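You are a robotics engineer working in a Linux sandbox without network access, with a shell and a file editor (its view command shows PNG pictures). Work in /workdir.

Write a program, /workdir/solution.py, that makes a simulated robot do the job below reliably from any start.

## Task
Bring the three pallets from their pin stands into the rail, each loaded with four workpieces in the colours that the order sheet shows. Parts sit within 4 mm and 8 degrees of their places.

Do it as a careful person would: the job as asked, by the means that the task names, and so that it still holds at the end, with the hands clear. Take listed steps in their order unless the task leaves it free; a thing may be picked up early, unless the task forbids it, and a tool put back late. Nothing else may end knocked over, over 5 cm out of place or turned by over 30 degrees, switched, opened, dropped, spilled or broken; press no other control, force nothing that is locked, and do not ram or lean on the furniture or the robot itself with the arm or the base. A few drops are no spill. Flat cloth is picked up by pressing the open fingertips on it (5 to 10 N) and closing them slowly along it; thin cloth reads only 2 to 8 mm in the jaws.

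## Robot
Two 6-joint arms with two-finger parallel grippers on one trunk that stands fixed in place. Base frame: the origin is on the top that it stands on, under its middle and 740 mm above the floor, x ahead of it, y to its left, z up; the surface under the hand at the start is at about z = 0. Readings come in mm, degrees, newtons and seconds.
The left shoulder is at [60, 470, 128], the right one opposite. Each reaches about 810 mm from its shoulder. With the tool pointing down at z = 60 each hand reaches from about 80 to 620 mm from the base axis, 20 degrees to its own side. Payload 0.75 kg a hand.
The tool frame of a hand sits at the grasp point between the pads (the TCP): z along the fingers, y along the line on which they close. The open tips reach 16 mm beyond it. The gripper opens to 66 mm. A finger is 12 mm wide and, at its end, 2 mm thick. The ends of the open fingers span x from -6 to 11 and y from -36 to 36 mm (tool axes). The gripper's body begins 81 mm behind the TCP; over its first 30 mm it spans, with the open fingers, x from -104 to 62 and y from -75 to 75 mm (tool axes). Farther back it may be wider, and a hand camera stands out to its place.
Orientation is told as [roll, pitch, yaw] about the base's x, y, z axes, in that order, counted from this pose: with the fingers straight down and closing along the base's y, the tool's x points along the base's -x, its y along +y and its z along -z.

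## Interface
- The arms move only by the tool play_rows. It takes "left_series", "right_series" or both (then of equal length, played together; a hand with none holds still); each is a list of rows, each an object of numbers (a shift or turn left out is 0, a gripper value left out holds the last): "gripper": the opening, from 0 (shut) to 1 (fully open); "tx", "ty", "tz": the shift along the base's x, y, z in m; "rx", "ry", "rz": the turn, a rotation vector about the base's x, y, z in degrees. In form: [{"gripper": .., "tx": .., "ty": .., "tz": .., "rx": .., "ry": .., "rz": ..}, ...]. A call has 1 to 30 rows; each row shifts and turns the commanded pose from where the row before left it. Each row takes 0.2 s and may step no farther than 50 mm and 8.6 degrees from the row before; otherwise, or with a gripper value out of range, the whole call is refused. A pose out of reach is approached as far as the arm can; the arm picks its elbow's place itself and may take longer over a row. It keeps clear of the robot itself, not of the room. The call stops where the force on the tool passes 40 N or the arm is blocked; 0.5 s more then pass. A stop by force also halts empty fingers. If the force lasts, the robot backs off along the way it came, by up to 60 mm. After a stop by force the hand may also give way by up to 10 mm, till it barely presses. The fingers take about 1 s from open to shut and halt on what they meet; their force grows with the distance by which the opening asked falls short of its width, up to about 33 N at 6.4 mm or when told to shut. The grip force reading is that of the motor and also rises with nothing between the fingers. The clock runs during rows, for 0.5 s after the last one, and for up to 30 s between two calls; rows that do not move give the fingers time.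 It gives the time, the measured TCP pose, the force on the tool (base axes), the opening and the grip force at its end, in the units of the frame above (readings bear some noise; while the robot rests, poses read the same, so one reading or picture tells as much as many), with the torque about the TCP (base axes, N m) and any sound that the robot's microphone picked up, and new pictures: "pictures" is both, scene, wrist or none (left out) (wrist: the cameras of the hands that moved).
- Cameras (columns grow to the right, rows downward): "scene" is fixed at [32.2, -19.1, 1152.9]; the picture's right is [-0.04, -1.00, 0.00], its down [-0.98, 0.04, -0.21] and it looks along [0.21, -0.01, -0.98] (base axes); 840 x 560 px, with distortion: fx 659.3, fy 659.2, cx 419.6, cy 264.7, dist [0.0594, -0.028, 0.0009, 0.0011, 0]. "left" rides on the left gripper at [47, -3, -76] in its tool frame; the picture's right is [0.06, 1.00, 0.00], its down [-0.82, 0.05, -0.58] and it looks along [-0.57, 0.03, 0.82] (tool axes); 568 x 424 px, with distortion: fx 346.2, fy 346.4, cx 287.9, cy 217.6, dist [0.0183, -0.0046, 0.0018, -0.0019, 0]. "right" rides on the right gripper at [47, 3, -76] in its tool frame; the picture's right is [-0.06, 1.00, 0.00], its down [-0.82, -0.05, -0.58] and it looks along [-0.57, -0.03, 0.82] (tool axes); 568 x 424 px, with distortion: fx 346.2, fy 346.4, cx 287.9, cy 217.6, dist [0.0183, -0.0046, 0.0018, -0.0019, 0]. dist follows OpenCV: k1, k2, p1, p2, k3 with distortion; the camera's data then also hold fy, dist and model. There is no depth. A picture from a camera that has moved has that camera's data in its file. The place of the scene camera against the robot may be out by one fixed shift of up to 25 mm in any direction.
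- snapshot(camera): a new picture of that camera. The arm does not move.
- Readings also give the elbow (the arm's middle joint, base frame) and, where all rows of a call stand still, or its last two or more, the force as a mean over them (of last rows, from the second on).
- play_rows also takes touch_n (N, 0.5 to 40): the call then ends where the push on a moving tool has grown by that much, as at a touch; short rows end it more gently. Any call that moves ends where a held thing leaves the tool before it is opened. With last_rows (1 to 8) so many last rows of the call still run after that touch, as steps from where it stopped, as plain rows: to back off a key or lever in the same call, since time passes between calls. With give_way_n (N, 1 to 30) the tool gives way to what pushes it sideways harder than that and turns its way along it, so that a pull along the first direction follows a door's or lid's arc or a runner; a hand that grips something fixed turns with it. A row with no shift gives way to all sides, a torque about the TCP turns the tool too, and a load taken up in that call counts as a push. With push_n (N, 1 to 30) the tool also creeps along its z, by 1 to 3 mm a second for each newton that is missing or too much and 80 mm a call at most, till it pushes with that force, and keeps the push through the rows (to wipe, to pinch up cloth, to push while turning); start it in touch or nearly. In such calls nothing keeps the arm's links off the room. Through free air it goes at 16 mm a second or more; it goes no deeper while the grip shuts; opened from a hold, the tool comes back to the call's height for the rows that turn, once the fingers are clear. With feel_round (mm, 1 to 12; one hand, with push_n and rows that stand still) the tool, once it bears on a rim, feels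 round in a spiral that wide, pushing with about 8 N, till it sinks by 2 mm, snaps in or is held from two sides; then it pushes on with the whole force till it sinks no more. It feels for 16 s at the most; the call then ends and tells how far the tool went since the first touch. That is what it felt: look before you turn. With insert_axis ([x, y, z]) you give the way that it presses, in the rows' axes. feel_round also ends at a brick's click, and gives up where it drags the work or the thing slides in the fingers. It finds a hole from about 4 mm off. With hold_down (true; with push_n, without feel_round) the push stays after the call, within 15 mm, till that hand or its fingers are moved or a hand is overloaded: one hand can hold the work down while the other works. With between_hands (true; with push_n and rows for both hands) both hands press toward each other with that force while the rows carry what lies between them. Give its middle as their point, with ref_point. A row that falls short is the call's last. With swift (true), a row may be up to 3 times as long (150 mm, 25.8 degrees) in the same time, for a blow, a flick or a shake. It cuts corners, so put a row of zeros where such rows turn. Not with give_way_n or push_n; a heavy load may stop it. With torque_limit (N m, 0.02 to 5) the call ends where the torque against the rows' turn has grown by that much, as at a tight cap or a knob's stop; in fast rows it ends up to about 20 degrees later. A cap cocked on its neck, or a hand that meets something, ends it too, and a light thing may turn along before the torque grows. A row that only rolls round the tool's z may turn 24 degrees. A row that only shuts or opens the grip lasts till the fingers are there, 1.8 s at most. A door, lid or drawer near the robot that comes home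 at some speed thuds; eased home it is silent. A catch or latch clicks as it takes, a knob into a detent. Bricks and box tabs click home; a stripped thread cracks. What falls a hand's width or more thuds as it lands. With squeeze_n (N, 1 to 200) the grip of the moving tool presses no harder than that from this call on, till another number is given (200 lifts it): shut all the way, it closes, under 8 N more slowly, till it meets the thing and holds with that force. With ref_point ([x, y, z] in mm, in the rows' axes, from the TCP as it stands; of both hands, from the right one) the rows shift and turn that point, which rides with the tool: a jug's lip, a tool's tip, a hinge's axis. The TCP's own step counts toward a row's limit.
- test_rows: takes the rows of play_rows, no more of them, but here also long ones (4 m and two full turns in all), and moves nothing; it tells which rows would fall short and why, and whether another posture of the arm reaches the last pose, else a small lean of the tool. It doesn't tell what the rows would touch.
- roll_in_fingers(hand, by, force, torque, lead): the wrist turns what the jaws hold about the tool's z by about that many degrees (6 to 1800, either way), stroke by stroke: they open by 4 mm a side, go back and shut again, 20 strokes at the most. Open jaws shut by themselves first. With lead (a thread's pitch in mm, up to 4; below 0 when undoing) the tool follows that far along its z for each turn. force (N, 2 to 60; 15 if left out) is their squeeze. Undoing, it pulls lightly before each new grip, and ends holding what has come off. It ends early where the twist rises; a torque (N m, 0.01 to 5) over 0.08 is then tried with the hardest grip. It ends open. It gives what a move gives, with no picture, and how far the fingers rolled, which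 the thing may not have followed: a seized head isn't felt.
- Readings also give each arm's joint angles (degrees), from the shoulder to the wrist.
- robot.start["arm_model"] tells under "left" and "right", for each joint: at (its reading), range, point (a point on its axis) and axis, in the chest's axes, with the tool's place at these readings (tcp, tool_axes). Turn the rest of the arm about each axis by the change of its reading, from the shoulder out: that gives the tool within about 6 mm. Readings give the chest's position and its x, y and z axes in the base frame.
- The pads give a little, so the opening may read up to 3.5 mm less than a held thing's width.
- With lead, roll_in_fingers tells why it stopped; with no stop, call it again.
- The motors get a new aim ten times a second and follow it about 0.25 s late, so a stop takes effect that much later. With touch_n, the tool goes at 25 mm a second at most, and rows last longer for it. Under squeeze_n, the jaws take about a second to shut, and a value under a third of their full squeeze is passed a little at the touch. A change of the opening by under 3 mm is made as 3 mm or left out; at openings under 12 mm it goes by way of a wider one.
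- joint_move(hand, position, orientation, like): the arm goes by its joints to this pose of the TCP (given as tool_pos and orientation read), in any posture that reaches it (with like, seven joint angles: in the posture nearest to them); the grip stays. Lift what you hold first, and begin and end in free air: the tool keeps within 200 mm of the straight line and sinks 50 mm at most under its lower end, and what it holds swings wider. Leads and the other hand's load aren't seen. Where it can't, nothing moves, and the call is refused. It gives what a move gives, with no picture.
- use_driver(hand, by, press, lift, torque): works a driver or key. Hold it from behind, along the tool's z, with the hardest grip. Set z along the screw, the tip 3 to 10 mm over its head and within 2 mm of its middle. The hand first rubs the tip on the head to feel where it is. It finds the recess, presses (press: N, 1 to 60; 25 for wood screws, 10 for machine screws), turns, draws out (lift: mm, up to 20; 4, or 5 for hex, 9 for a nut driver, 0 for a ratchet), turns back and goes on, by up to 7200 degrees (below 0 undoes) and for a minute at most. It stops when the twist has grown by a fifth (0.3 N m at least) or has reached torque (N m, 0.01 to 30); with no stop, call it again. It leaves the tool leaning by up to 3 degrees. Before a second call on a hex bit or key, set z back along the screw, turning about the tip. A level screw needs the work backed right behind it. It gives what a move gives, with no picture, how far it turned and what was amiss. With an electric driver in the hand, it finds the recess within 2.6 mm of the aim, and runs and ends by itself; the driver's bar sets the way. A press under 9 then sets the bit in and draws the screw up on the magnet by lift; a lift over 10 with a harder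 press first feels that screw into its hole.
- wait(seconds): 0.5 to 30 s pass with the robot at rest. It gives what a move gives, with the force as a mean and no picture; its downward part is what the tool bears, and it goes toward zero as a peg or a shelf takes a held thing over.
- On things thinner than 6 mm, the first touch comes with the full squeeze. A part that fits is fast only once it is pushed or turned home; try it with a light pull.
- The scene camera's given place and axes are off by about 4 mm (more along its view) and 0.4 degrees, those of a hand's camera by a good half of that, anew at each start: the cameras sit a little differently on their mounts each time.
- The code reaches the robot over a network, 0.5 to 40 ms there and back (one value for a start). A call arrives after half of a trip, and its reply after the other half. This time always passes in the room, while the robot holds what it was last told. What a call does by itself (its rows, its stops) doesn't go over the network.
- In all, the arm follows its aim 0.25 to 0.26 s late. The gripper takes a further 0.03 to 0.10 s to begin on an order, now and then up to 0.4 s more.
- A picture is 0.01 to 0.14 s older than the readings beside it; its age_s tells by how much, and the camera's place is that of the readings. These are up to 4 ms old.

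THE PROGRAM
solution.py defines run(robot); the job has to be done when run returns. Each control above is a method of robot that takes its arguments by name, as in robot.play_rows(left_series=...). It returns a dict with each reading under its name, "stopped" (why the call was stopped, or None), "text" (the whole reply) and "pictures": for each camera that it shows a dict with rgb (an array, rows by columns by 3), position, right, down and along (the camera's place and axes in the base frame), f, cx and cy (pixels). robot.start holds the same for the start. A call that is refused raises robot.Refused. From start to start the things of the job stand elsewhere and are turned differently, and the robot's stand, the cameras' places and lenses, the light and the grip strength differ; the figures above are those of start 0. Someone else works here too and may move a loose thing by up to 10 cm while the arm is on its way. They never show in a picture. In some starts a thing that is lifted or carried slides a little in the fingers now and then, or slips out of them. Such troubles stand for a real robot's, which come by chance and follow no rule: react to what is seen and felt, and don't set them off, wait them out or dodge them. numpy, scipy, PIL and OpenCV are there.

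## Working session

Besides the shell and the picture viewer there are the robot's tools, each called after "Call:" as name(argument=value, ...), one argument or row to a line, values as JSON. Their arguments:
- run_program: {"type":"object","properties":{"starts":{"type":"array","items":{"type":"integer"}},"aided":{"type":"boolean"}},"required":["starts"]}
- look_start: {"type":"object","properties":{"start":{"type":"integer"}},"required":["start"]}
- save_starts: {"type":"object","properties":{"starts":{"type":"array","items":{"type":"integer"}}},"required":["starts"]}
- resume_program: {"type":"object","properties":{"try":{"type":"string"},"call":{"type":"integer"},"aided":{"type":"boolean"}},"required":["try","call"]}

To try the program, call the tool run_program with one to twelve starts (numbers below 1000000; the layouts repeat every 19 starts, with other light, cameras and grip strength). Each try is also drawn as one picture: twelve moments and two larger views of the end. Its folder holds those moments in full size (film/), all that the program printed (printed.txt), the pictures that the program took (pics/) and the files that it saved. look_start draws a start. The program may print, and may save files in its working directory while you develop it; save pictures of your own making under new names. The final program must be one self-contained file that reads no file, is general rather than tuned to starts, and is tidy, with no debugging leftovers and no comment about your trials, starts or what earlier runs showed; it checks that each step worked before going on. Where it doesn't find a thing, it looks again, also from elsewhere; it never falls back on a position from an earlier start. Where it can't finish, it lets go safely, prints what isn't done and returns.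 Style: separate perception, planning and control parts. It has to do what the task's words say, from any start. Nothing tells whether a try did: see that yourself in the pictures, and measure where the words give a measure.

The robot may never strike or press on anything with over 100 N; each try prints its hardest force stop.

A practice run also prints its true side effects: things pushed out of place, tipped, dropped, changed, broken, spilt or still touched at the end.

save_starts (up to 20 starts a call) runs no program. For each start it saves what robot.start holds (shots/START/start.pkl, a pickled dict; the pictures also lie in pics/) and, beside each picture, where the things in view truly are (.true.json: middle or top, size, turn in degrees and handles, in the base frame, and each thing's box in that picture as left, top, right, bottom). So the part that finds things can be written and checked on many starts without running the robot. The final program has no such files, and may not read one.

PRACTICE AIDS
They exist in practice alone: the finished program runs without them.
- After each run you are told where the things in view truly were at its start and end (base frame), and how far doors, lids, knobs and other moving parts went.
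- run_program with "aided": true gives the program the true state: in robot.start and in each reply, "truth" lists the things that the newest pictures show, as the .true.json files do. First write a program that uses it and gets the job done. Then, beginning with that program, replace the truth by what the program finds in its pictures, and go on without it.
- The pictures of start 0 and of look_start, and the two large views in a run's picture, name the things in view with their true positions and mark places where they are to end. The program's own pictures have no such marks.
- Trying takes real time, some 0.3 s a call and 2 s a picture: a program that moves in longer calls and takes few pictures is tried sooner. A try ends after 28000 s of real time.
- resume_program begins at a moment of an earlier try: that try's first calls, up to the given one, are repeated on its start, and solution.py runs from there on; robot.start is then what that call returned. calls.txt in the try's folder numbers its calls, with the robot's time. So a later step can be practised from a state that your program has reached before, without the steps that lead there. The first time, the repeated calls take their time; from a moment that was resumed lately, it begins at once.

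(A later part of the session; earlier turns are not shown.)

View /workdir/tmp/m0.png

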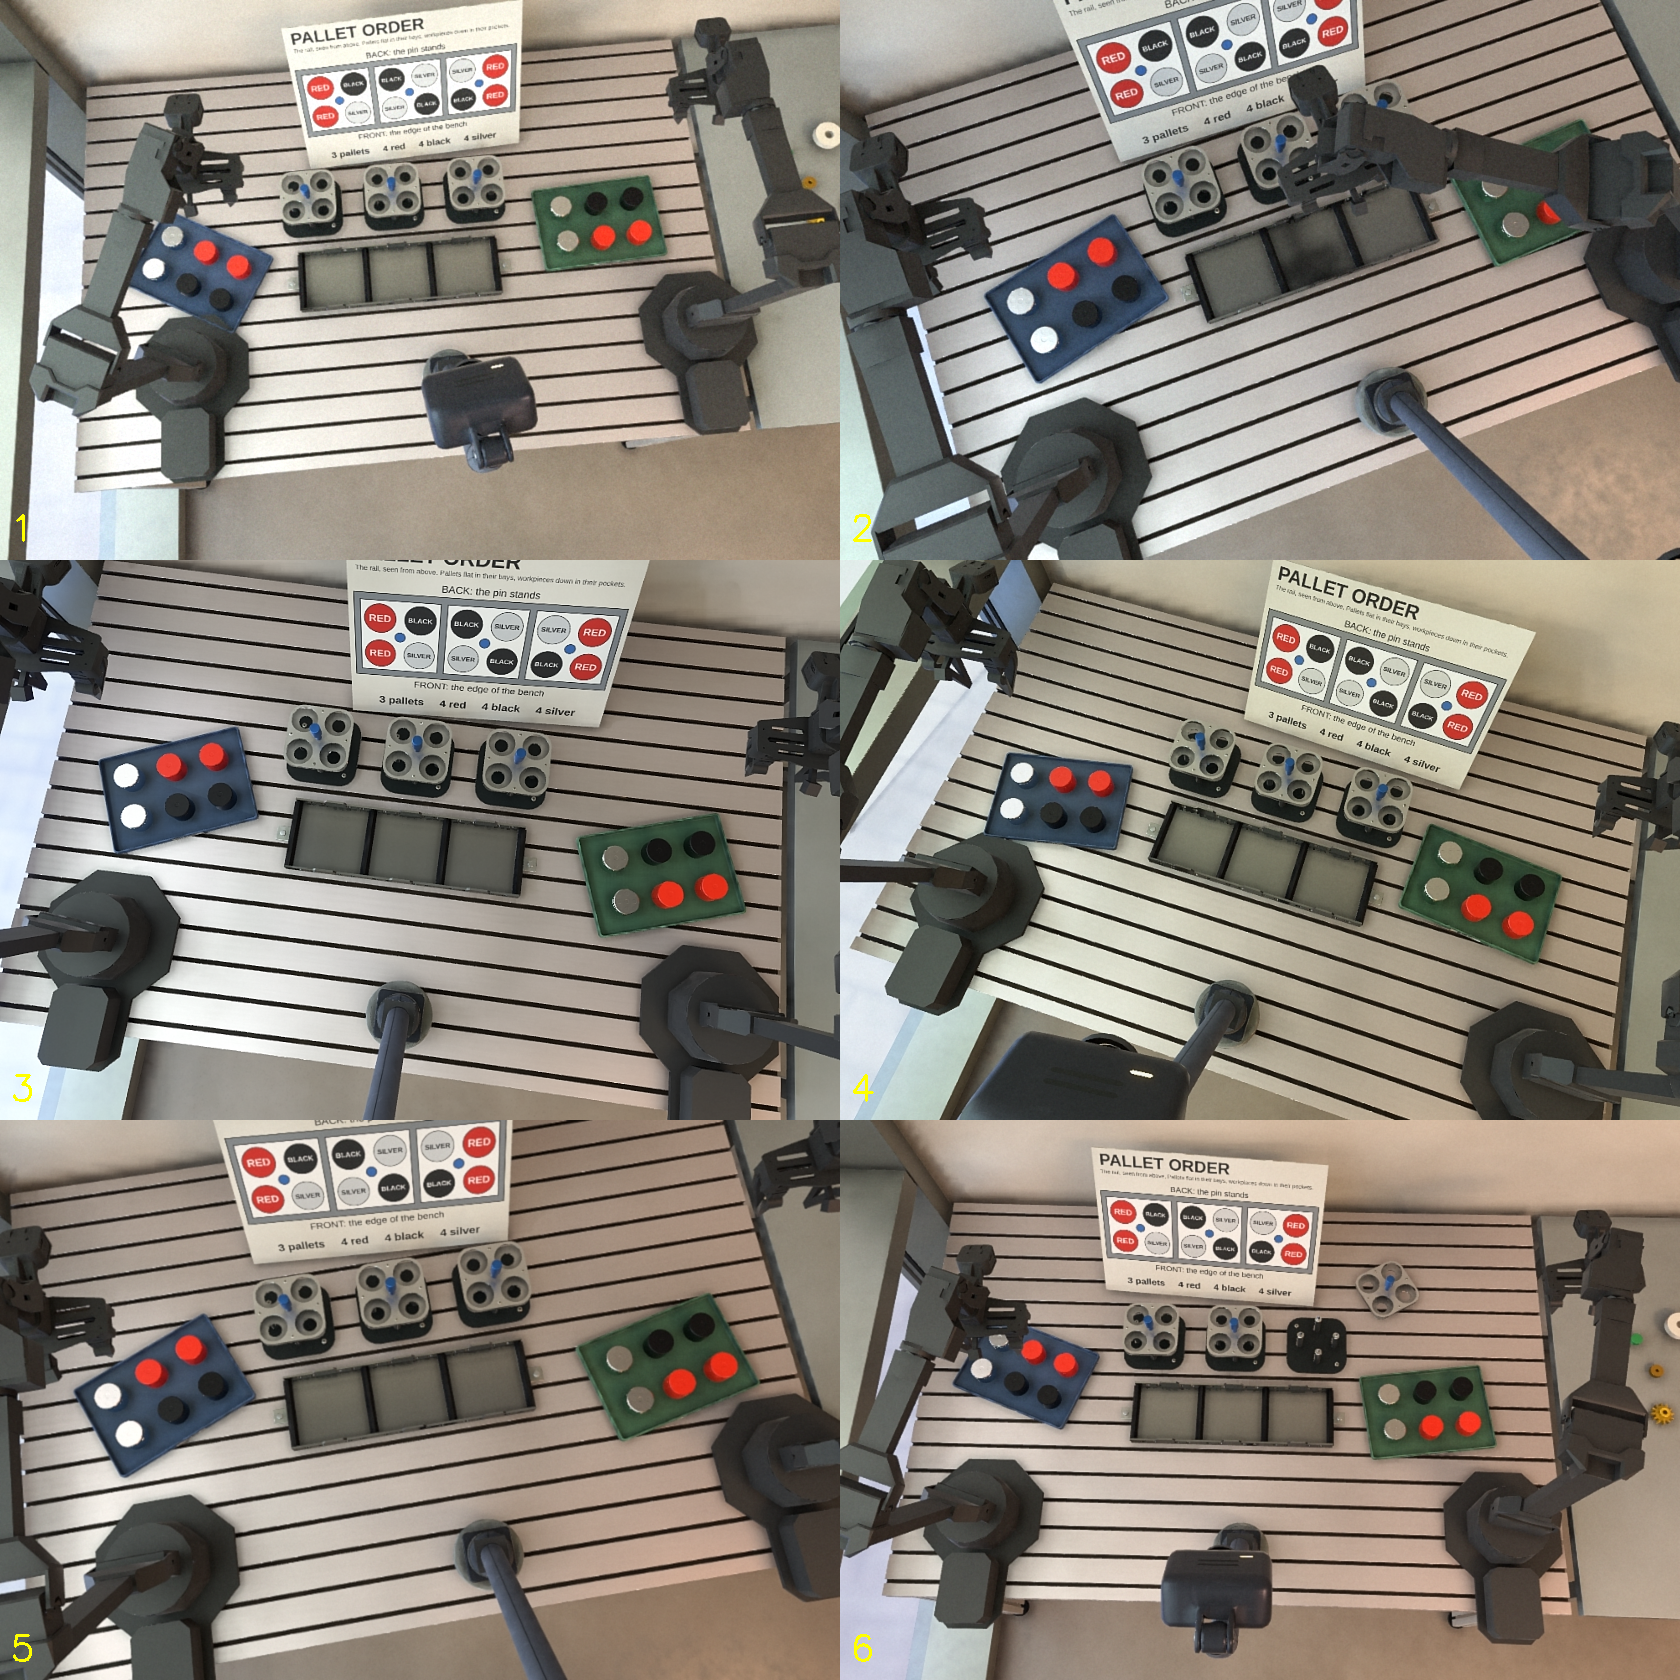

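View /workdir/tmp/m1.png

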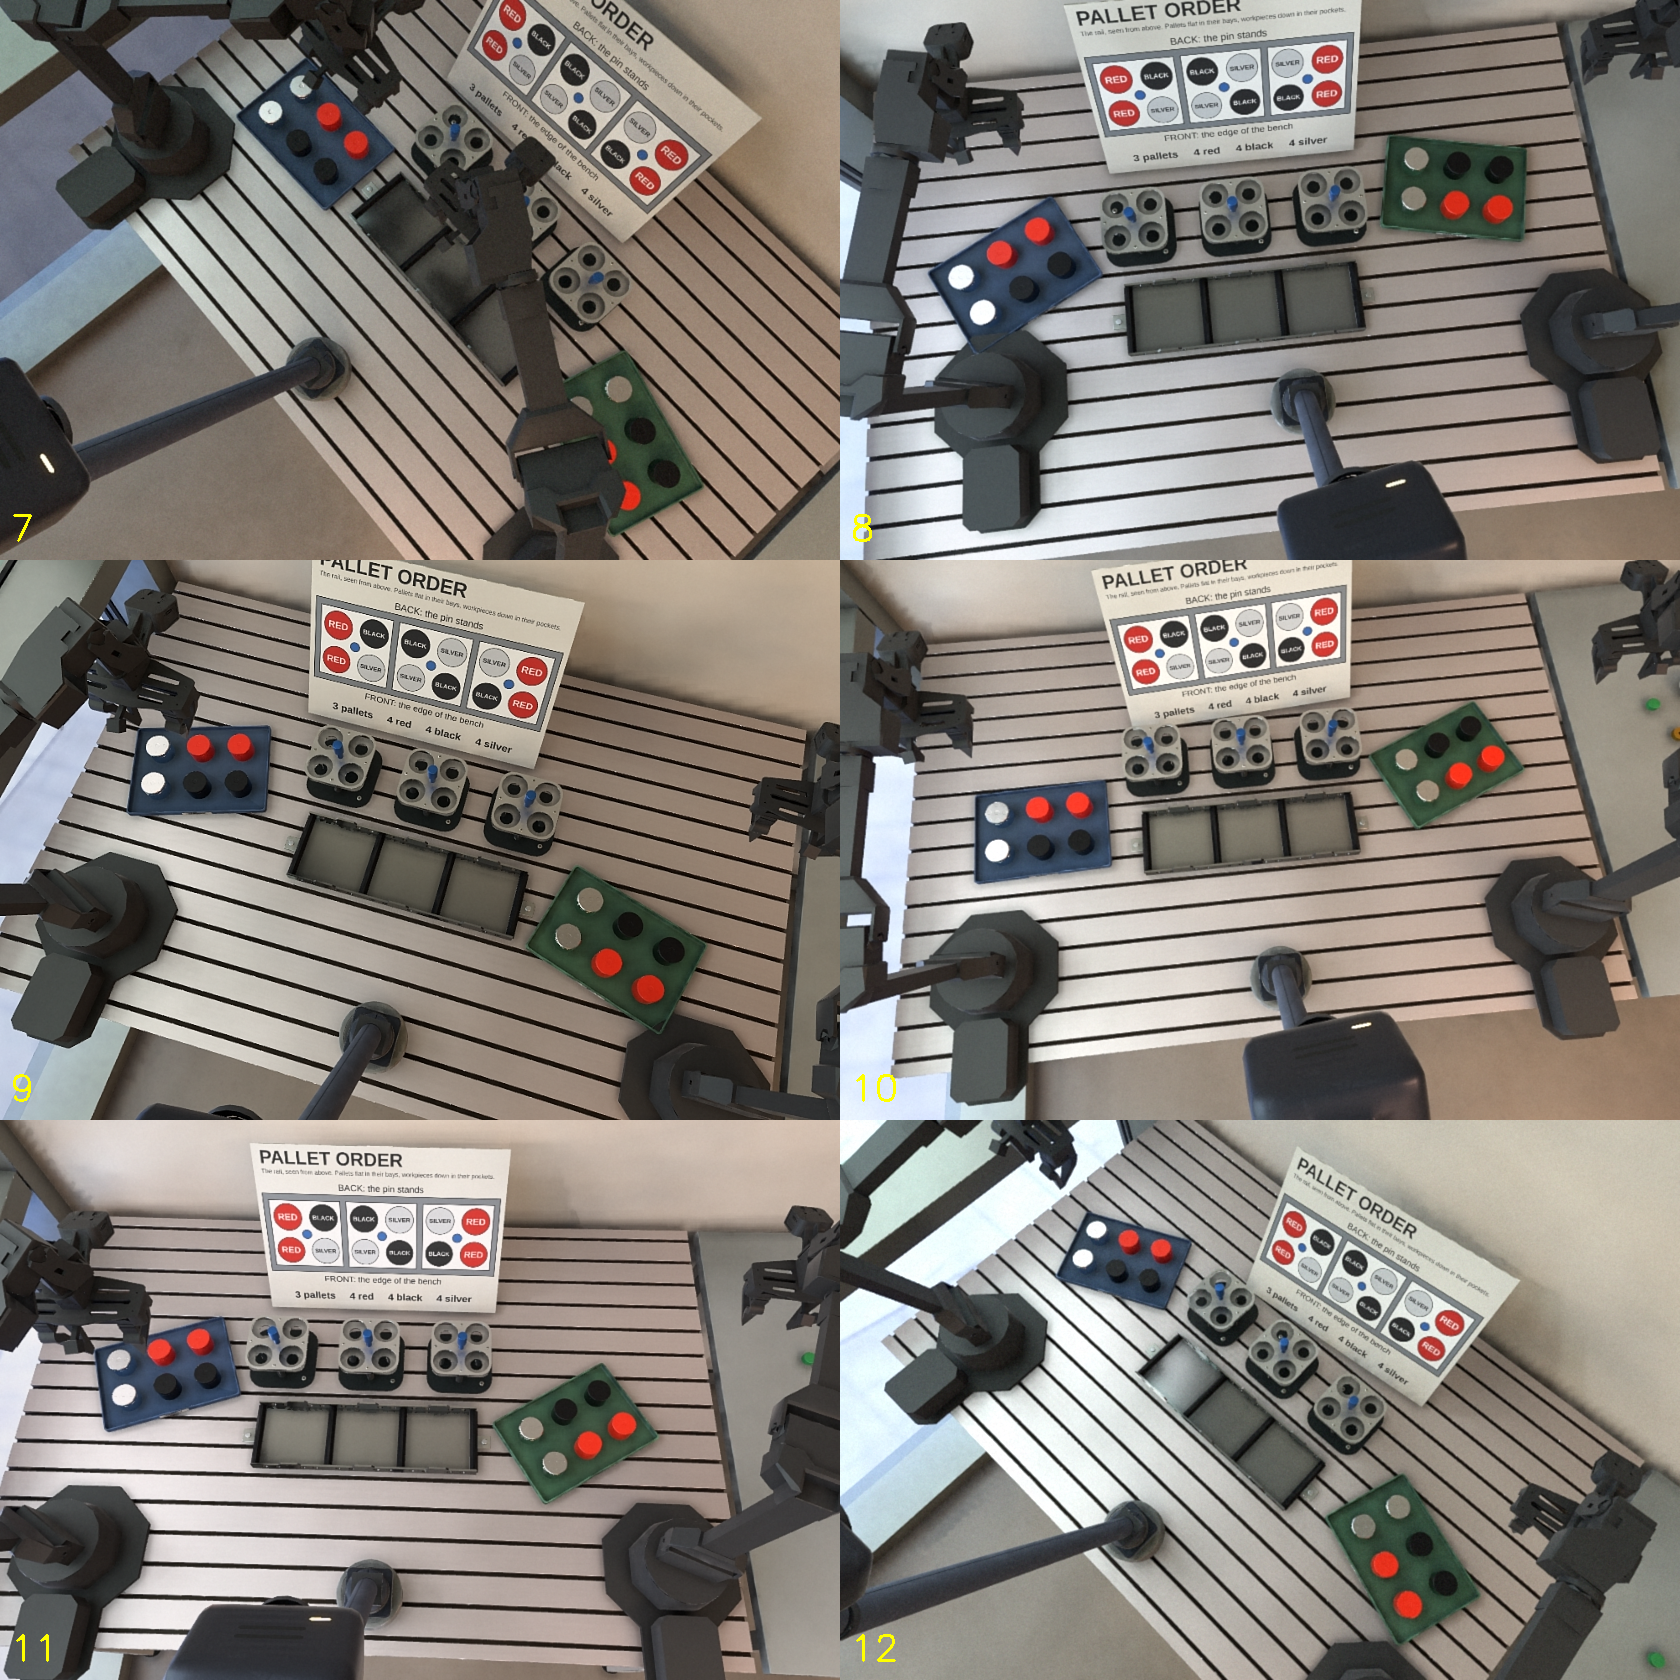

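View /workdir/tmp/m2.png

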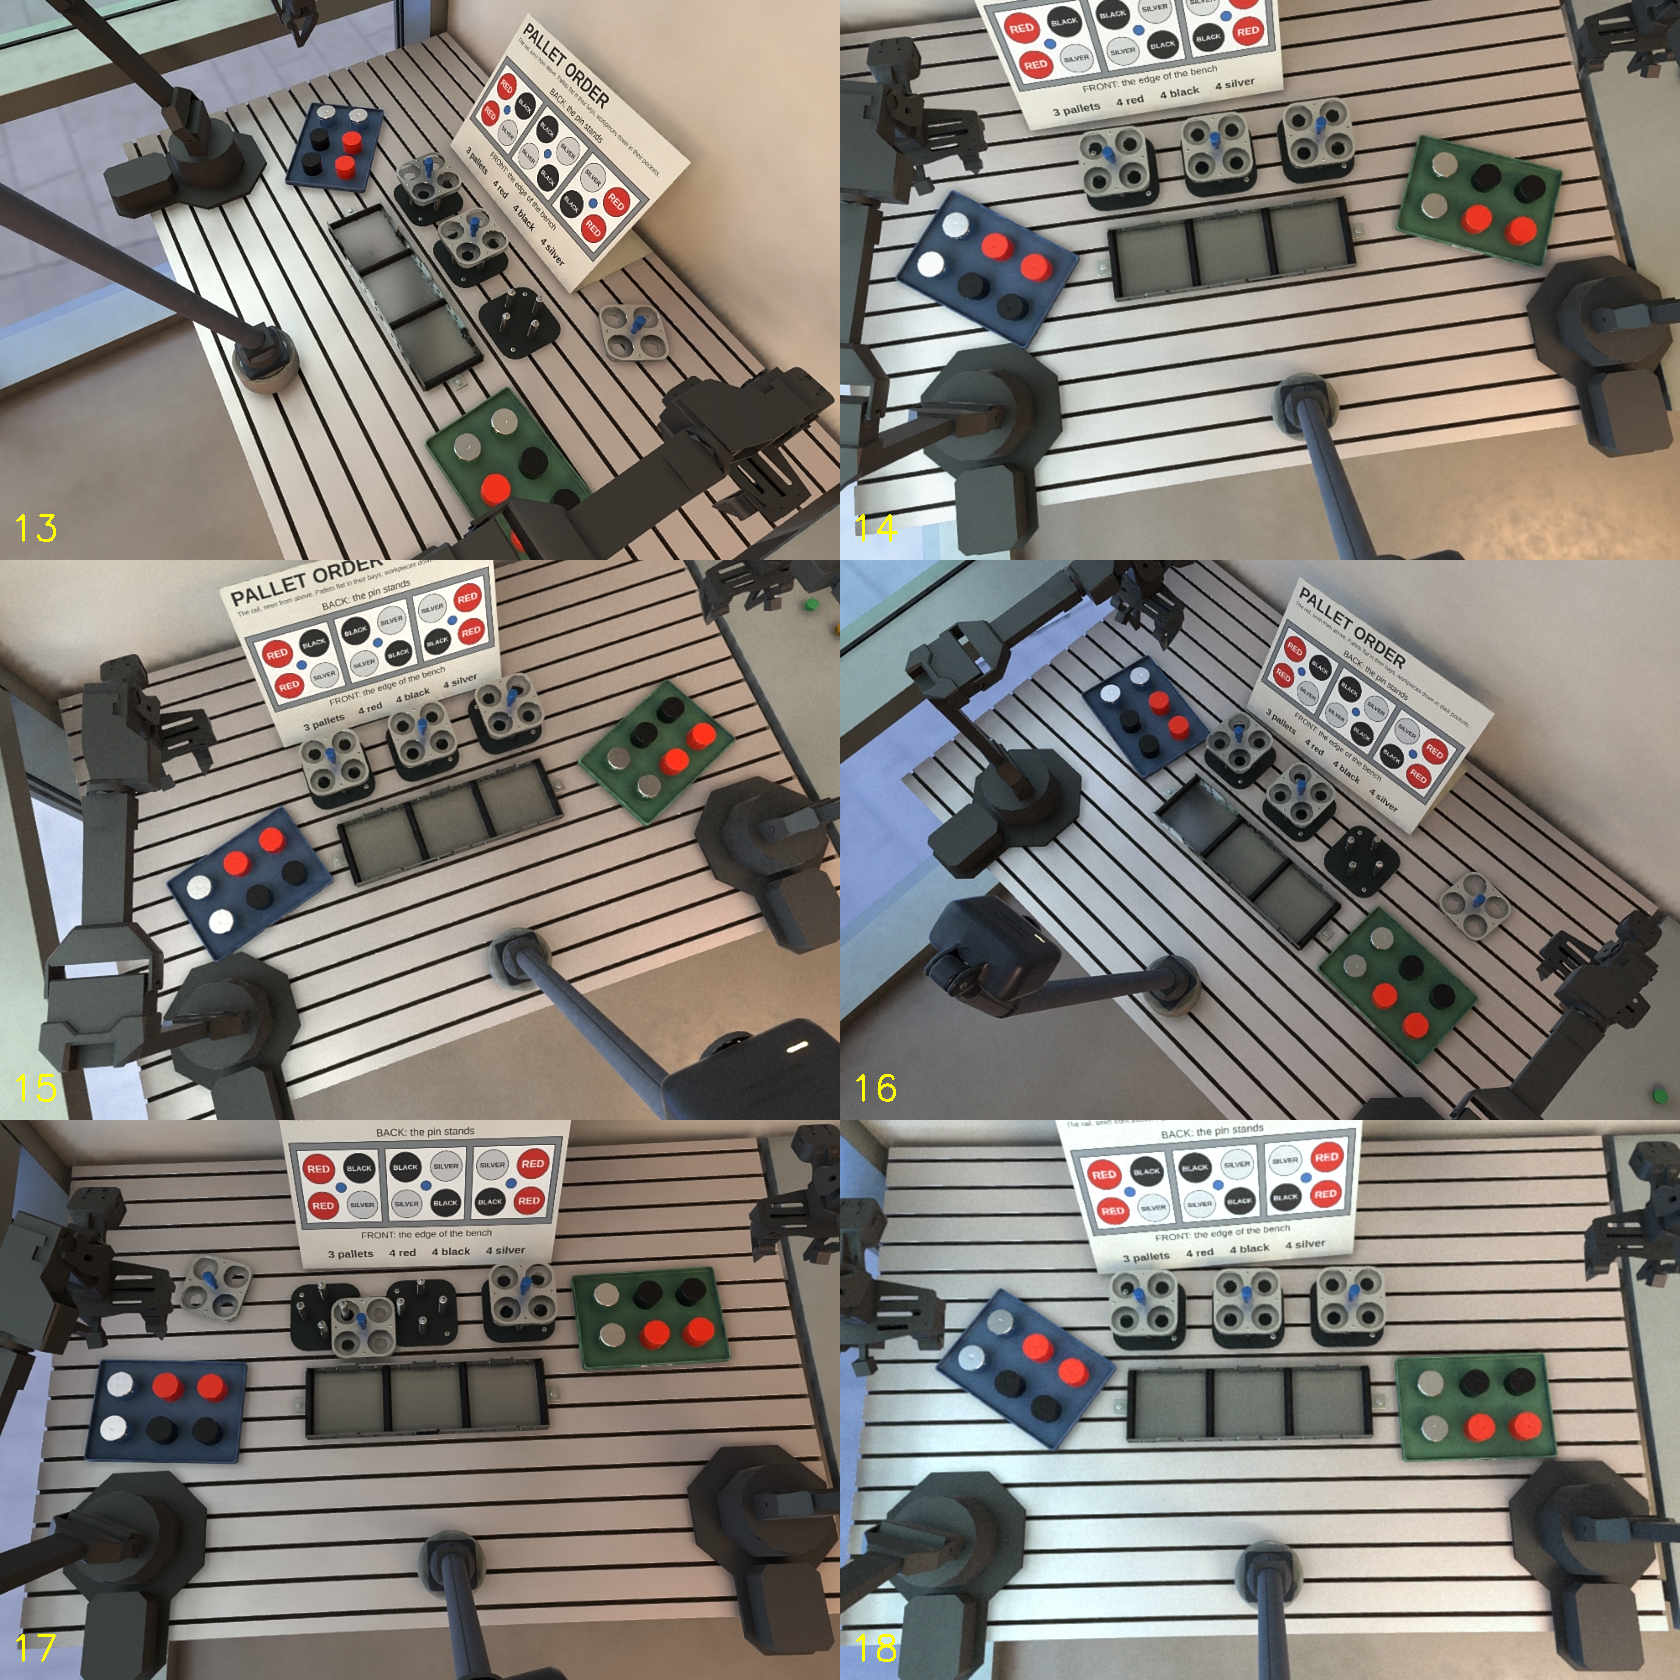

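View /workdir/tmp/z0.png

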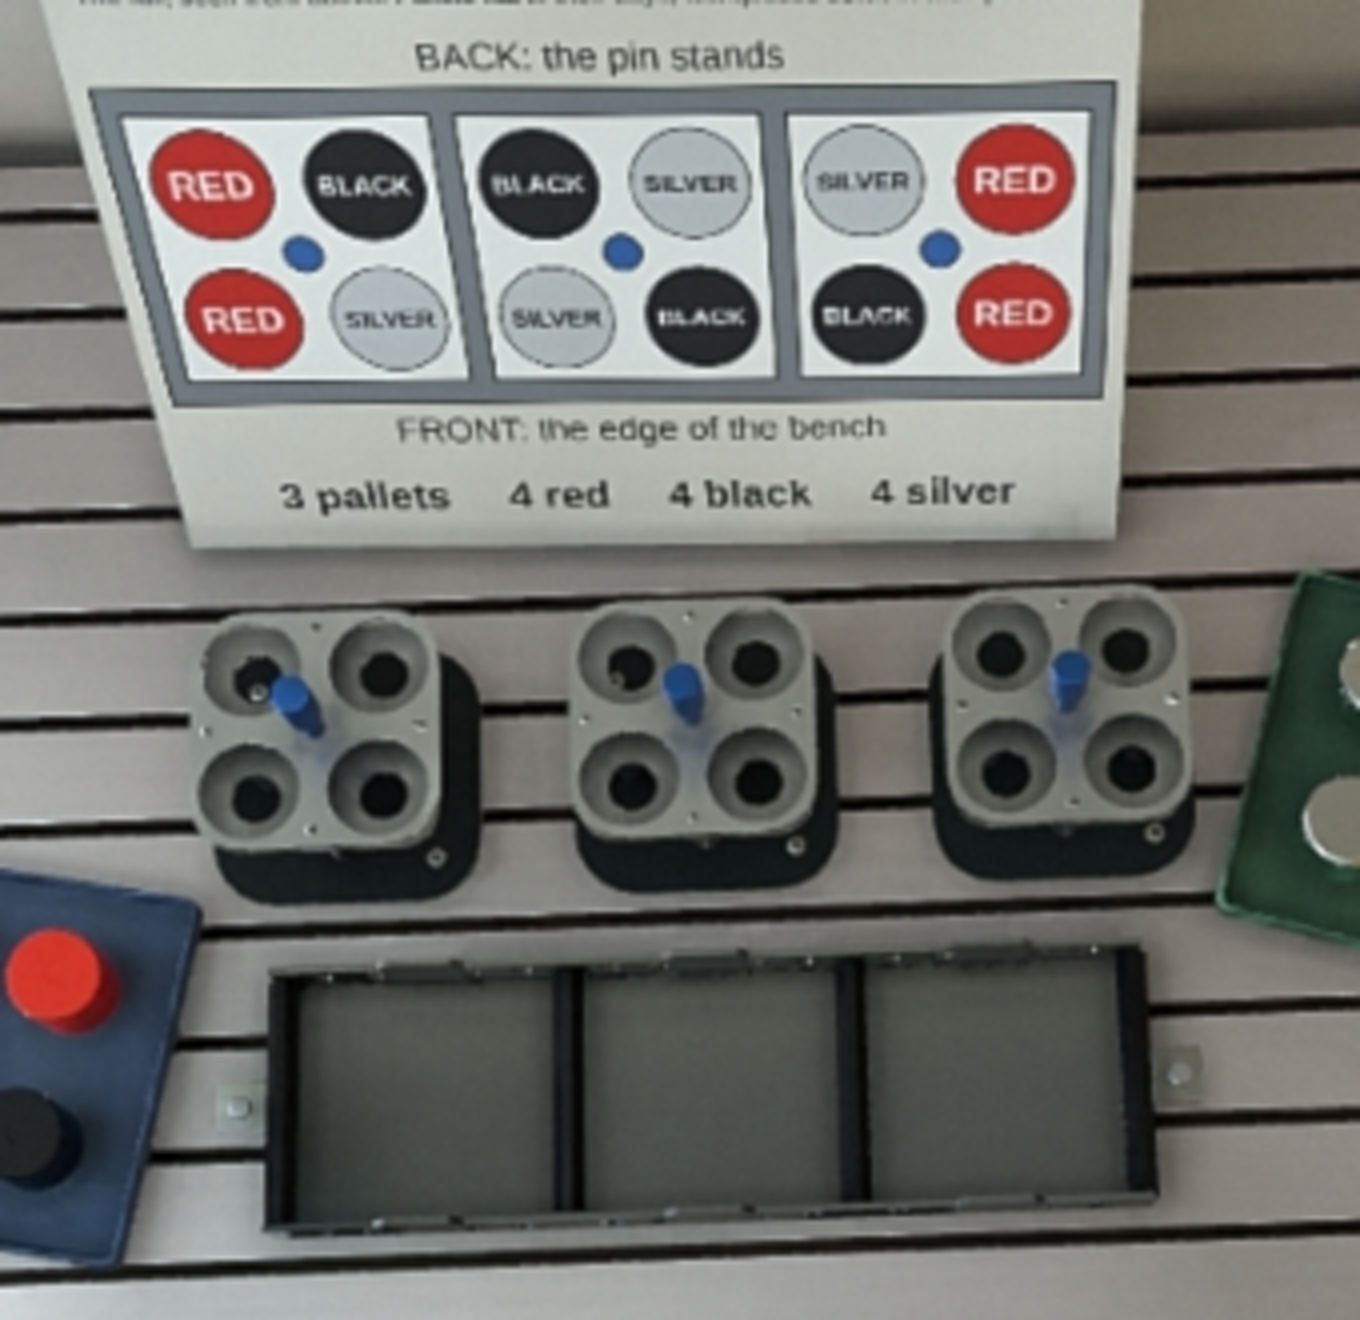

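```bash
cd /workdir && python3 -c "
import pickle,json,numpy as np
for i in range(19):
    s=pickle.load(open(f'shots/{i}/start.pkl','rb'))
    T=json.load(open(f'shots/{i}/pics/000_scene.true.json'))['things']
    p=s['pictures']['scene']
    print(i,'cam',p['position'],round(p['f']),'L',s['left_tool_pos'],s['left_orientation'],'R',s['right_tool_pos'],s['right_orientation'], 'chest',s['chest position'], 'f',s['pictures']['left']['f'])
    print('    pallets',[(t['centre'],t['yaw'],t['tilt']) for t in T if 'pallet' in t['name']])
    W=np.array([t['centre'] for t in T if 'workpiece' in t['name']])
    L=W[W[:,1]>75];R=W[W[:,1]<75]
    print('    L',len(L),L.min(0),L.max(0),'R',len(R),R.min(0),R.max(0),[ (t['name'],t['centre']) for t in T if 'pallet' not in t['name'] and 'workpiece' not in t['name']], set(tuple(t['size']) for t in T if 'workpiece' in t['name']))
"
```

```text
0 cam [  32.2  -19.1 1152.9] 659 L [306.6, 419.9, 287.3] [0.2, 1.0, 0.0] R [411.5, -559.8, 204.0] [0.3, 1.6, -0.3] chest [-0.1, -0.2, 127.9] f 346.2
    pallets [([410.0, 235.0, 82.0], -90.0, 0), ([410.0, 75.0, 82.0], -90.0, 0), ([410.0, -85.0, 82.0], -90.0, 0)]
    L 6 [246. 353.  19.] [342. 504.  19.] R 6 [ 324. -362.   19.] [ 431. -207.   19.] [('green centre cap', [435.0, -705.0, 8.0])] {(40.0, 40.0, 30.0)}
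1 cam [-190.4   73.2 1458.5] 777 L [266.1, 359.2, 327.9] [0.4, 0.8, -0.1] R [394.7, -468.4, 202.3] [-0.1, 1.0, 0.1] chest [0.1, 0.1, 127.8] f 346.2
    pallets [([360.0, 235.0, 82.0], -90.0, 0), ([360.0, 75.0, 82.0], -90.0, 0), ([360.0, -85.0, 82.0], -90.0, 0)]
    L 6 [185. 377.  19.] [315. 533.  19.] R 6 [ 239. -389.   19.] [ 316. -246.   19.] [('green supply tray', [277.0, -318.0, 7.0])] {(40.0, 40.0, 30.0)}
2 cam [  62.4  186.9 1074.1] 683 L [346.9, 468.1, 255.3] [0.0, 1.1, 0.1] R [287.2, -4.7, 214.2] [-1.2, 0.6, 0.5] chest [0.2, 0.2, 127.9] f 346.2
    pallets [([410.0, 185.0, 82.0], -90.0, 0), ([410.0, 25.0, 82.0], -90.0, 0), ([410.0, -135.0, 82.0], -90.0, 0)]
    L 6 [260. 317.  19.] [362. 470.  19.] R 3 [ 184. -349.   19.] [ 254. -275.   19.] [('blue supply tray', [311.0, 394.0, 7.0]), ('order sheet', [589.0, 52.0, 133.0]), ('green supply tray', [223.0, -347.0, 7.0])] {(40.0, 40.0, 30.0)}
3 cam [  53.1  -32.6 1116.5] 678 L [350.1, 442.2, 325.0] [0.2, 1.0, 0.0] R [394.7, -470.1, 202.1] [-0.1, 1.1, 0.2] chest [0.0, -0.2, 128.2] f 346.2
    pallets [([410.0, 185.0, 82.0], -90.0, 0), ([410.0, 25.0, 82.0], -90.0, 0), ([410.0, -135.0, 82.0], -90.0, 0)]
    L 6 [252. 335.  19.] [370. 491.  19.] R 6 [ 214. -463.   19.] [ 323. -308.   19.] [('green supply tray', [269.0, -385.0, 7.0])] {(40.0, 40.0, 30.0)}
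4 cam [ -51.7  -76.  1070.9] 626 L [324.7, 476.5, 258.9] [-0.1, 1.0, -0.1] R [394.3, -469.2, 201.9] [-0.1, 1.2, 0.0] chest [-0.0, 0.1, 128.0] f 346.2
    pallets [([410.0, 185.0, 82.0], -90.0, 0), ([410.0, 25.0, 82.0], -90.0, 0), ([410.0, -135.0, 82.0], -90.0, 0)]
    L 6 [213. 333.  19.] [309. 484.  19.] R 6 [ 280. -416.   19.] [ 366. -269.   19.] [('green supply tray', [323.0, -342.0, 7.0])] {(40.0, 40.0, 30.0)}
5 cam [  16.8   85.1 1117.3] 715 L [328.7, 473.9, 243.0] [0.1, 1.0, 0.1] R [394.6, -470.0, 201.7] [-0.1, 1.2, -0.1] chest [0.2, -0.1, 128.0] f 346.2
    pallets [([410.0, 235.0, 82.0], -90.0, 0), ([410.0, 75.0, 82.0], -90.0, 0), ([410.0, -85.0, 82.0], -90.0, 0)]
    L 6 [265. 373.  19.] [385. 530.  19.] R 6 [ 188. -407.   19.] [ 287. -255.   19.] [('blue supply tray', [325.0, 452.0, 7.0])] {(40.0, 40.0, 30.0)}
6 cam [-175.1  -33.2 1441.5] 777 L [281.1, 392.7, 277.6] [0.3, 0.8, 0.0] R [411.7, -560.5, 205.1] [0.3, 1.5, -0.1] chest [0.0, -0.0, 128.0] f 346.2
    pallets [([410.0, 185.0, 82.0], -90.0, 0), ([410.0, 25.0, 82.0], -90.0, 0), ([532.0, -276.0, 28.0], -150.0, 0)]
    L 6 [283. 351.  19.] [398. 506.  19.] R 6 [ 233. -418.   19.] [ 320. -270.   19.] [('green centre cap', [435.0, -755.0, 8.0])] {(40.0, 40.0, 30.0)}
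7 cam [  78.6 -135.1 1079.8] 649 L [284.9, 211.0, 303.1] [0.9, 0.7, -0.1] R [286.6, -21.2, 214.6] [-1.2, 0.6, 0.5] chest [0.0, -0.1, 128.0] f 346.2
    pallets [([410.0, 135.0, 82.0], -90.0, 0), ([410.0, -25.0, 82.0], -90.0, 0), ([410.0, -185.0, 82.0], -90.0, 0)]
    L 6 [219. 249.  19.] [292. 390.  19.] R 6 [ 230. -471.   19.] [ 333. -318.   19.] [('blue supply tray', [255.0, 320.0, 7.0])] {(40.0, 40.0, 30.0)}
8 cam [ -48.4   71.8 1151.5] 711 L [375.2, 396.1, 244.4] [0.3, 1.1, 0.0] R [395.0, -470.6, 237.8] [0.0, 1.2, 0.2] chest [-0.1, -0.1, 128.0] f 346.2
    pallets [([310.0, 235.0, 82.0], -90.0, 0), ([310.0, 75.0, 82.0], -90.0, 0), ([310.0, -85.0, 82.0], -90.0, 0)]
    L 6 [194. 364.  19.] [322. 520.  19.] R 6 [ 277. -374.   19.] [ 376. -222.   19.] [('blue supply tray', [258.0, 442.0, 7.0])] {(40.0, 40.0, 30.0)}
9 cam [ -42.4  -84.2 1085.5] 663 L [291.4, 366.6, 298.7] [0.5, 0.9, 0.0] R [394.9, -469.1, 202.5] [-0.1, 1.1, 0.5] chest [-0.0, -0.0, 127.9] f 346.2
    pallets [([410.0, 185.0, 82.0], -90.0, 0), ([410.0, 25.0, 82.0], -90.0, 0), ([410.0, -135.0, 82.0], -90.0, 0)]
    L 6 [290. 350.  19.] [399. 504.  19.] R 6 [ 184. -402.   19.] [ 294. -247.   19.] [('green supply tray', [239.0, -324.0, 7.0])] {(40.0, 40.0, 30.0)}
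10 cam [ -87.    35.7 1104.9] 636 L [347.5, 453.9, 261.2] [0.1, 1.1, 0.0] R [405.5, -580.7, 202.1] [0.4, 1.5, -0.2] chest [0.0, -0.2, 127.9] f 346.2
    pallets [([410.0, 185.0, 82.0], -90.0, 0), ([410.0, 25.0, 82.0], -90.0, 0), ([410.0, -135.0, 82.0], -90.0, 0)]
    L 6 [265. 323.  19.] [339. 465.  19.] R 6 [ 298. -428.   19.] [ 417. -271.   19.] [('green centre cap', [435.0, -755.0, 8.0])] {(40.0, 40.0, 30.0)}
11 cam [-123.2  -79.3 1107.4] 667 L [268.1, 321.9, 334.6] [0.5, 0.7, -0.1] R [402.0, -592.2, 206.0] [0.4, 1.5, -0.3] chest [0.0, -0.1, 128.0] f 346.2
    pallets [([410.0, 185.0, 82.0], -90.0, 0), ([410.0, 25.0, 82.0], -90.0, 0), ([410.0, -135.0, 82.0], -90.0, 0)]
    L 6 [316. 313.  19.] [429. 468.  19.] R 6 [ 218. -413.   19.] [ 351. -257.   19.] [('green centre cap', [435.0, -755.0, 8.0])] {(40.0, 40.0, 30.0)}
12 cam [  64.9 -227.3 1081.1] 588 L [297.4, 415.4, 338.4] [0.3, 1.0, 0.0] R [394.7, -469.5, 202.0] [0.0, 1.1, -0.2] chest [-0.0, -0.0, 128.0] f 346.2
    pallets [([410.0, 185.0, 82.0], -90.0, 0), ([410.0, 25.0, 82.0], -90.0, 0), ([410.0, -135.0, 82.0], -90.0, 0)]
    L 6 [298. 337.  19.] [421. 493.  19.] R 6 [ 228. -439.   19.] [ 340. -284.   19.] [('green supply tray', [284.0, -362.0, 7.0])] {(40.0, 40.0, 30.0)}
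13 cam [  29.  -480.   932.2] 592 L [261.2, 387.4, 313.5] [0.4, 0.9, 0.0] R [394.7, -470.2, 202.1] [0.0, 1.1, -0.3] chest [-0.0, 0.0, 128.0] f 346.2
    pallets [([410.0, 185.0, 82.0], -90.0, 0), ([410.0, 25.0, 82.0], -90.0, 0), ([564.0, -248.0, 28.0], 61.0, 0)]
    L 6 [239. 324.  19.] [379. 478.  19.] R 6 [ 211. -421.   19.] [ 291. -276.   19.] [('green supply tray', [251.0, -349.0, 7.0])] {(40.0, 40.0, 30.0)}
14 cam [  35.8   59.5 1130.6] 713 L [362.7, 414.4, 249.5] [0.3, 1.1, 0.0] R [394.6, -468.8, 201.9] [-0.1, 1.1, 0.4] chest [-0.0, 0.1, 127.9] f 346.2
    pallets [([410.0, 235.0, 82.0], -90.0, 0), ([410.0, 75.0, 82.0], -90.0, 0), ([410.0, -85.0, 82.0], -90.0, 0)]
    L 6 [214. 380.  19.] [354. 534.  19.] R 6 [ 219. -406.   19.] [ 340. -250.   19.] [('blue supply tray', [284.0, 457.0, 7.0])] {(40.0, 40.0, 30.0)}
15 cam [   4.6  162.  1076.5] 621 L [387.5, 386.6, 250.3] [0.3, 1.1, -0.1] R [394.4, -469.5, 201.9] [-0.1, 1.1, -0.1] chest [0.0, 0.0, 128.0] f 346.2
    pallets [([410.0, 185.0, 82.0], -90.0, 0), ([410.0, 25.0, 82.0], -90.0, 0), ([410.0, -135.0, 82.0], -90.0, 0)]
    L 6 [216. 307.  19.] [324. 461.  19.] R 6 [ 202. -446.   19.] [ 323. -289.   19.] [('green supply tray', [262.0, -367.0, 7.0])] {(40.0, 40.0, 30.0)}
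16 cam [ -77.1 -294.3 1395.5] 777 L [383.1, 414.2, 268.0] [0.2, 1.2, -0.1] R [394.9, -470.0, 202.1] [-0.1, 1.1, 0.3] chest [-0.0, -0.1, 128.1] f 346.2
    pallets [([410.0, 235.0, 82.0], -90.0, 0), ([410.0, 75.0, 82.0], -90.0, 0), ([484.0, -290.0, 28.0], 173.0, 0)]
    L 6 [296. 360.  19.] [389. 511.  19.] R 6 [ 241. -350.   19.] [ 315. -208.   19.] [('blue supply tray', [342.0, 435.0, 7.0])] {(40.0, 40.0, 30.0)}
17 cam [ -46.4   37.2 1090. ] 692 L [279.5, 372.3, 304.7] [0.4, 0.8, -0.1] R [394.5, -469.8, 201.9] [0.0, 1.2, 0.3] chest [0.0, 0.1, 128.0] f 346.2
    pallets [([383.0, 122.0, 32.0], -180.0, 0), ([467.0, 367.0, 28.0], -18.0, 0), ([410.0, -135.0, 82.0], -90.0, 0)]
    L 6 [219. 363.  19.] [298. 507.  19.] R 6 [ 345. -417.   19.] [ 418. -276.   19.] [('green supply tray', [381.0, -346.0, 7.0])] {(40.0, 40.0, 30.0)}
18 cam [  50.7    7.7 1093.2] 692 L [285.6, 410.7, 313.5] [0.2, 0.9, 0.1] R [395.2, -468.4, 202.0] [-0.1, 1.0, 0.5] chest [-0.1, -0.0, 127.8] f 346.2
    pallets [([410.0, 185.0, 82.0], -90.0, 0), ([410.0, 25.0, 82.0], -90.0, 0), ([410.0, -135.0, 82.0], -90.0, 0)]
    L 6 [255. 300.  19.] [393. 455.  19.] R 6 [ 212. -398.   19.] [ 285. -256.   19.] [('green supply tray', [248.0, -327.0, 7.0])] {(40.0, 40.0, 30.0)}
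```

Call:
look_start(
  start=17,
)

```text
t: 0.0
left_tool_pos: [279.5, 372.3, 304.7]
left_orientation: [0.4, 0.8, -0.1]
left_wrist_force: [-1.0, -1.1, -0.6]
left_moment: [0.01, 0.03, -0.02]
left_finger_gap: 66.0
left_grasp_force: 0.0
left_joint angles: [24.0, -20.1, 0.0, 95.9, -0.1, 105.2, 23.9]
left_elbow: [17.0, 489.0, 429.8]
right_tool_pos: [394.5, -469.8, 201.9]
right_orientation: [0.0, 1.2, 0.3]
right_wrist_force: [0.7, 0.0, 0.4]
right_moment: [-0.01, 0.04, 0.0]
right_finger_gap: 66.0
right_grasp_force: 0.0
right_joint angles: [0.0, -3.7, 0.0, 99.4, 0.0, 85.5, -0.3]
right_elbow: [100.1, -470.0, 431.1]
chest position: [0.0, 0.1, 128.0]
chest axes: [[1.0, 0.0, 0.0], [0.0, 1.0, 0.0], [0.0, 0.0, 1.0]]
pictures: runs/002_start17/pics/000_scene.png, runs/002_start17/pics/000_right.png, runs/002_start17/pics/000_left.png
```

View /workdir/runs/002_start17/pics/000_scene.png

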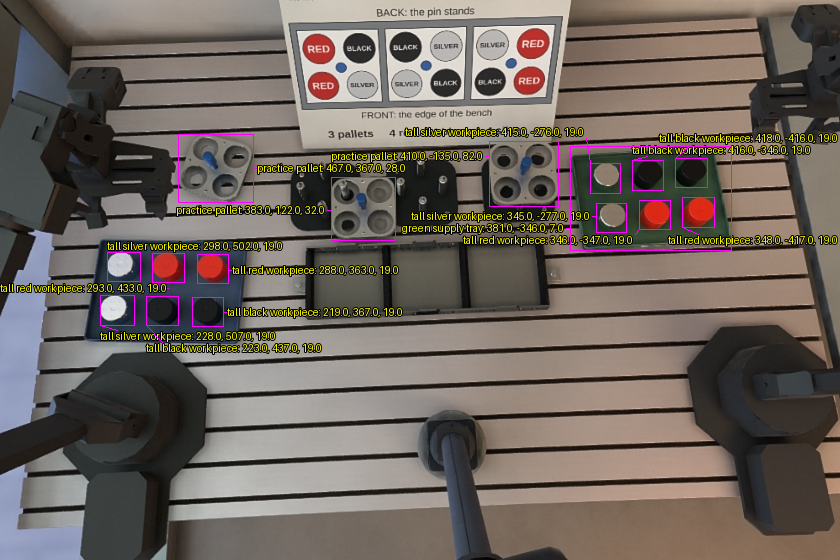

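```bash
cd /workdir && python3 -c "
import cv2,numpy as np
a=cv2.imread('shots/13/pics/000_scene.png')[130:420,310:700]
b=cv2.imread('shots/17/pics/000_scene.png')[110:330,160:580]
a=cv2.resize(a,None,fx=3.5,fy=3.5,interpolation=cv2.INTER_CUBIC)
b=cv2.resize(b,(a.shape[1],int(b.shape[0]*a.shape[1]/b.shape[1])),interpolation=cv2.INTER_CUBIC)
cv2.imwrite('tmp/z1.png',np.vstack([a,b]))
"; cat shots/2/pics/000_scene.true.json | tr '{' '\n' | grep -E 'tray|sheet'; cat shots/*/pics/*.true.json | tr '{' '\n' | grep -o '"name": "[^"]*"' | sort | uniq -c
```

```text
"name": "blue supply tray", "centre": [311.0, 394.0, 7.0], "size": [235.0, 165.0, 13.0], "yaw": -76.0, "tilt": 0, "foot_top_z": [0.0, 13.0], "box": [144, 213, 329, 384]}, 
"name": "order sheet", "centre": [589.0, 52.0, 133.0], "size": [420.0, 193.0, 265.0], "yaw": -92.0, "tilt": 0, "foot_top_z": [0.0, 265.0], "box": [207, -33, 526, 162]}, 
"name": "green supply tray", "centre": [223.0, -347.0, 7.0], "size": [235.0, 165.0, 13.0], "yaw": -86.0, "tilt": 0, "foot_top_z": [0.0, 13.0], "box": [609, 119, 752, 267]}]}
     18 "name": "blue supply tray"
     12 "name": "green centre cap"
     30 "name": "green supply tray"
      3 "name": "order sheet"
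    171 "name": "practice pallet"
    222 "name": "tall black workpiece"
    225 "name": "tall red workpiece"
    228 "name": "tall silver workpiece"
```

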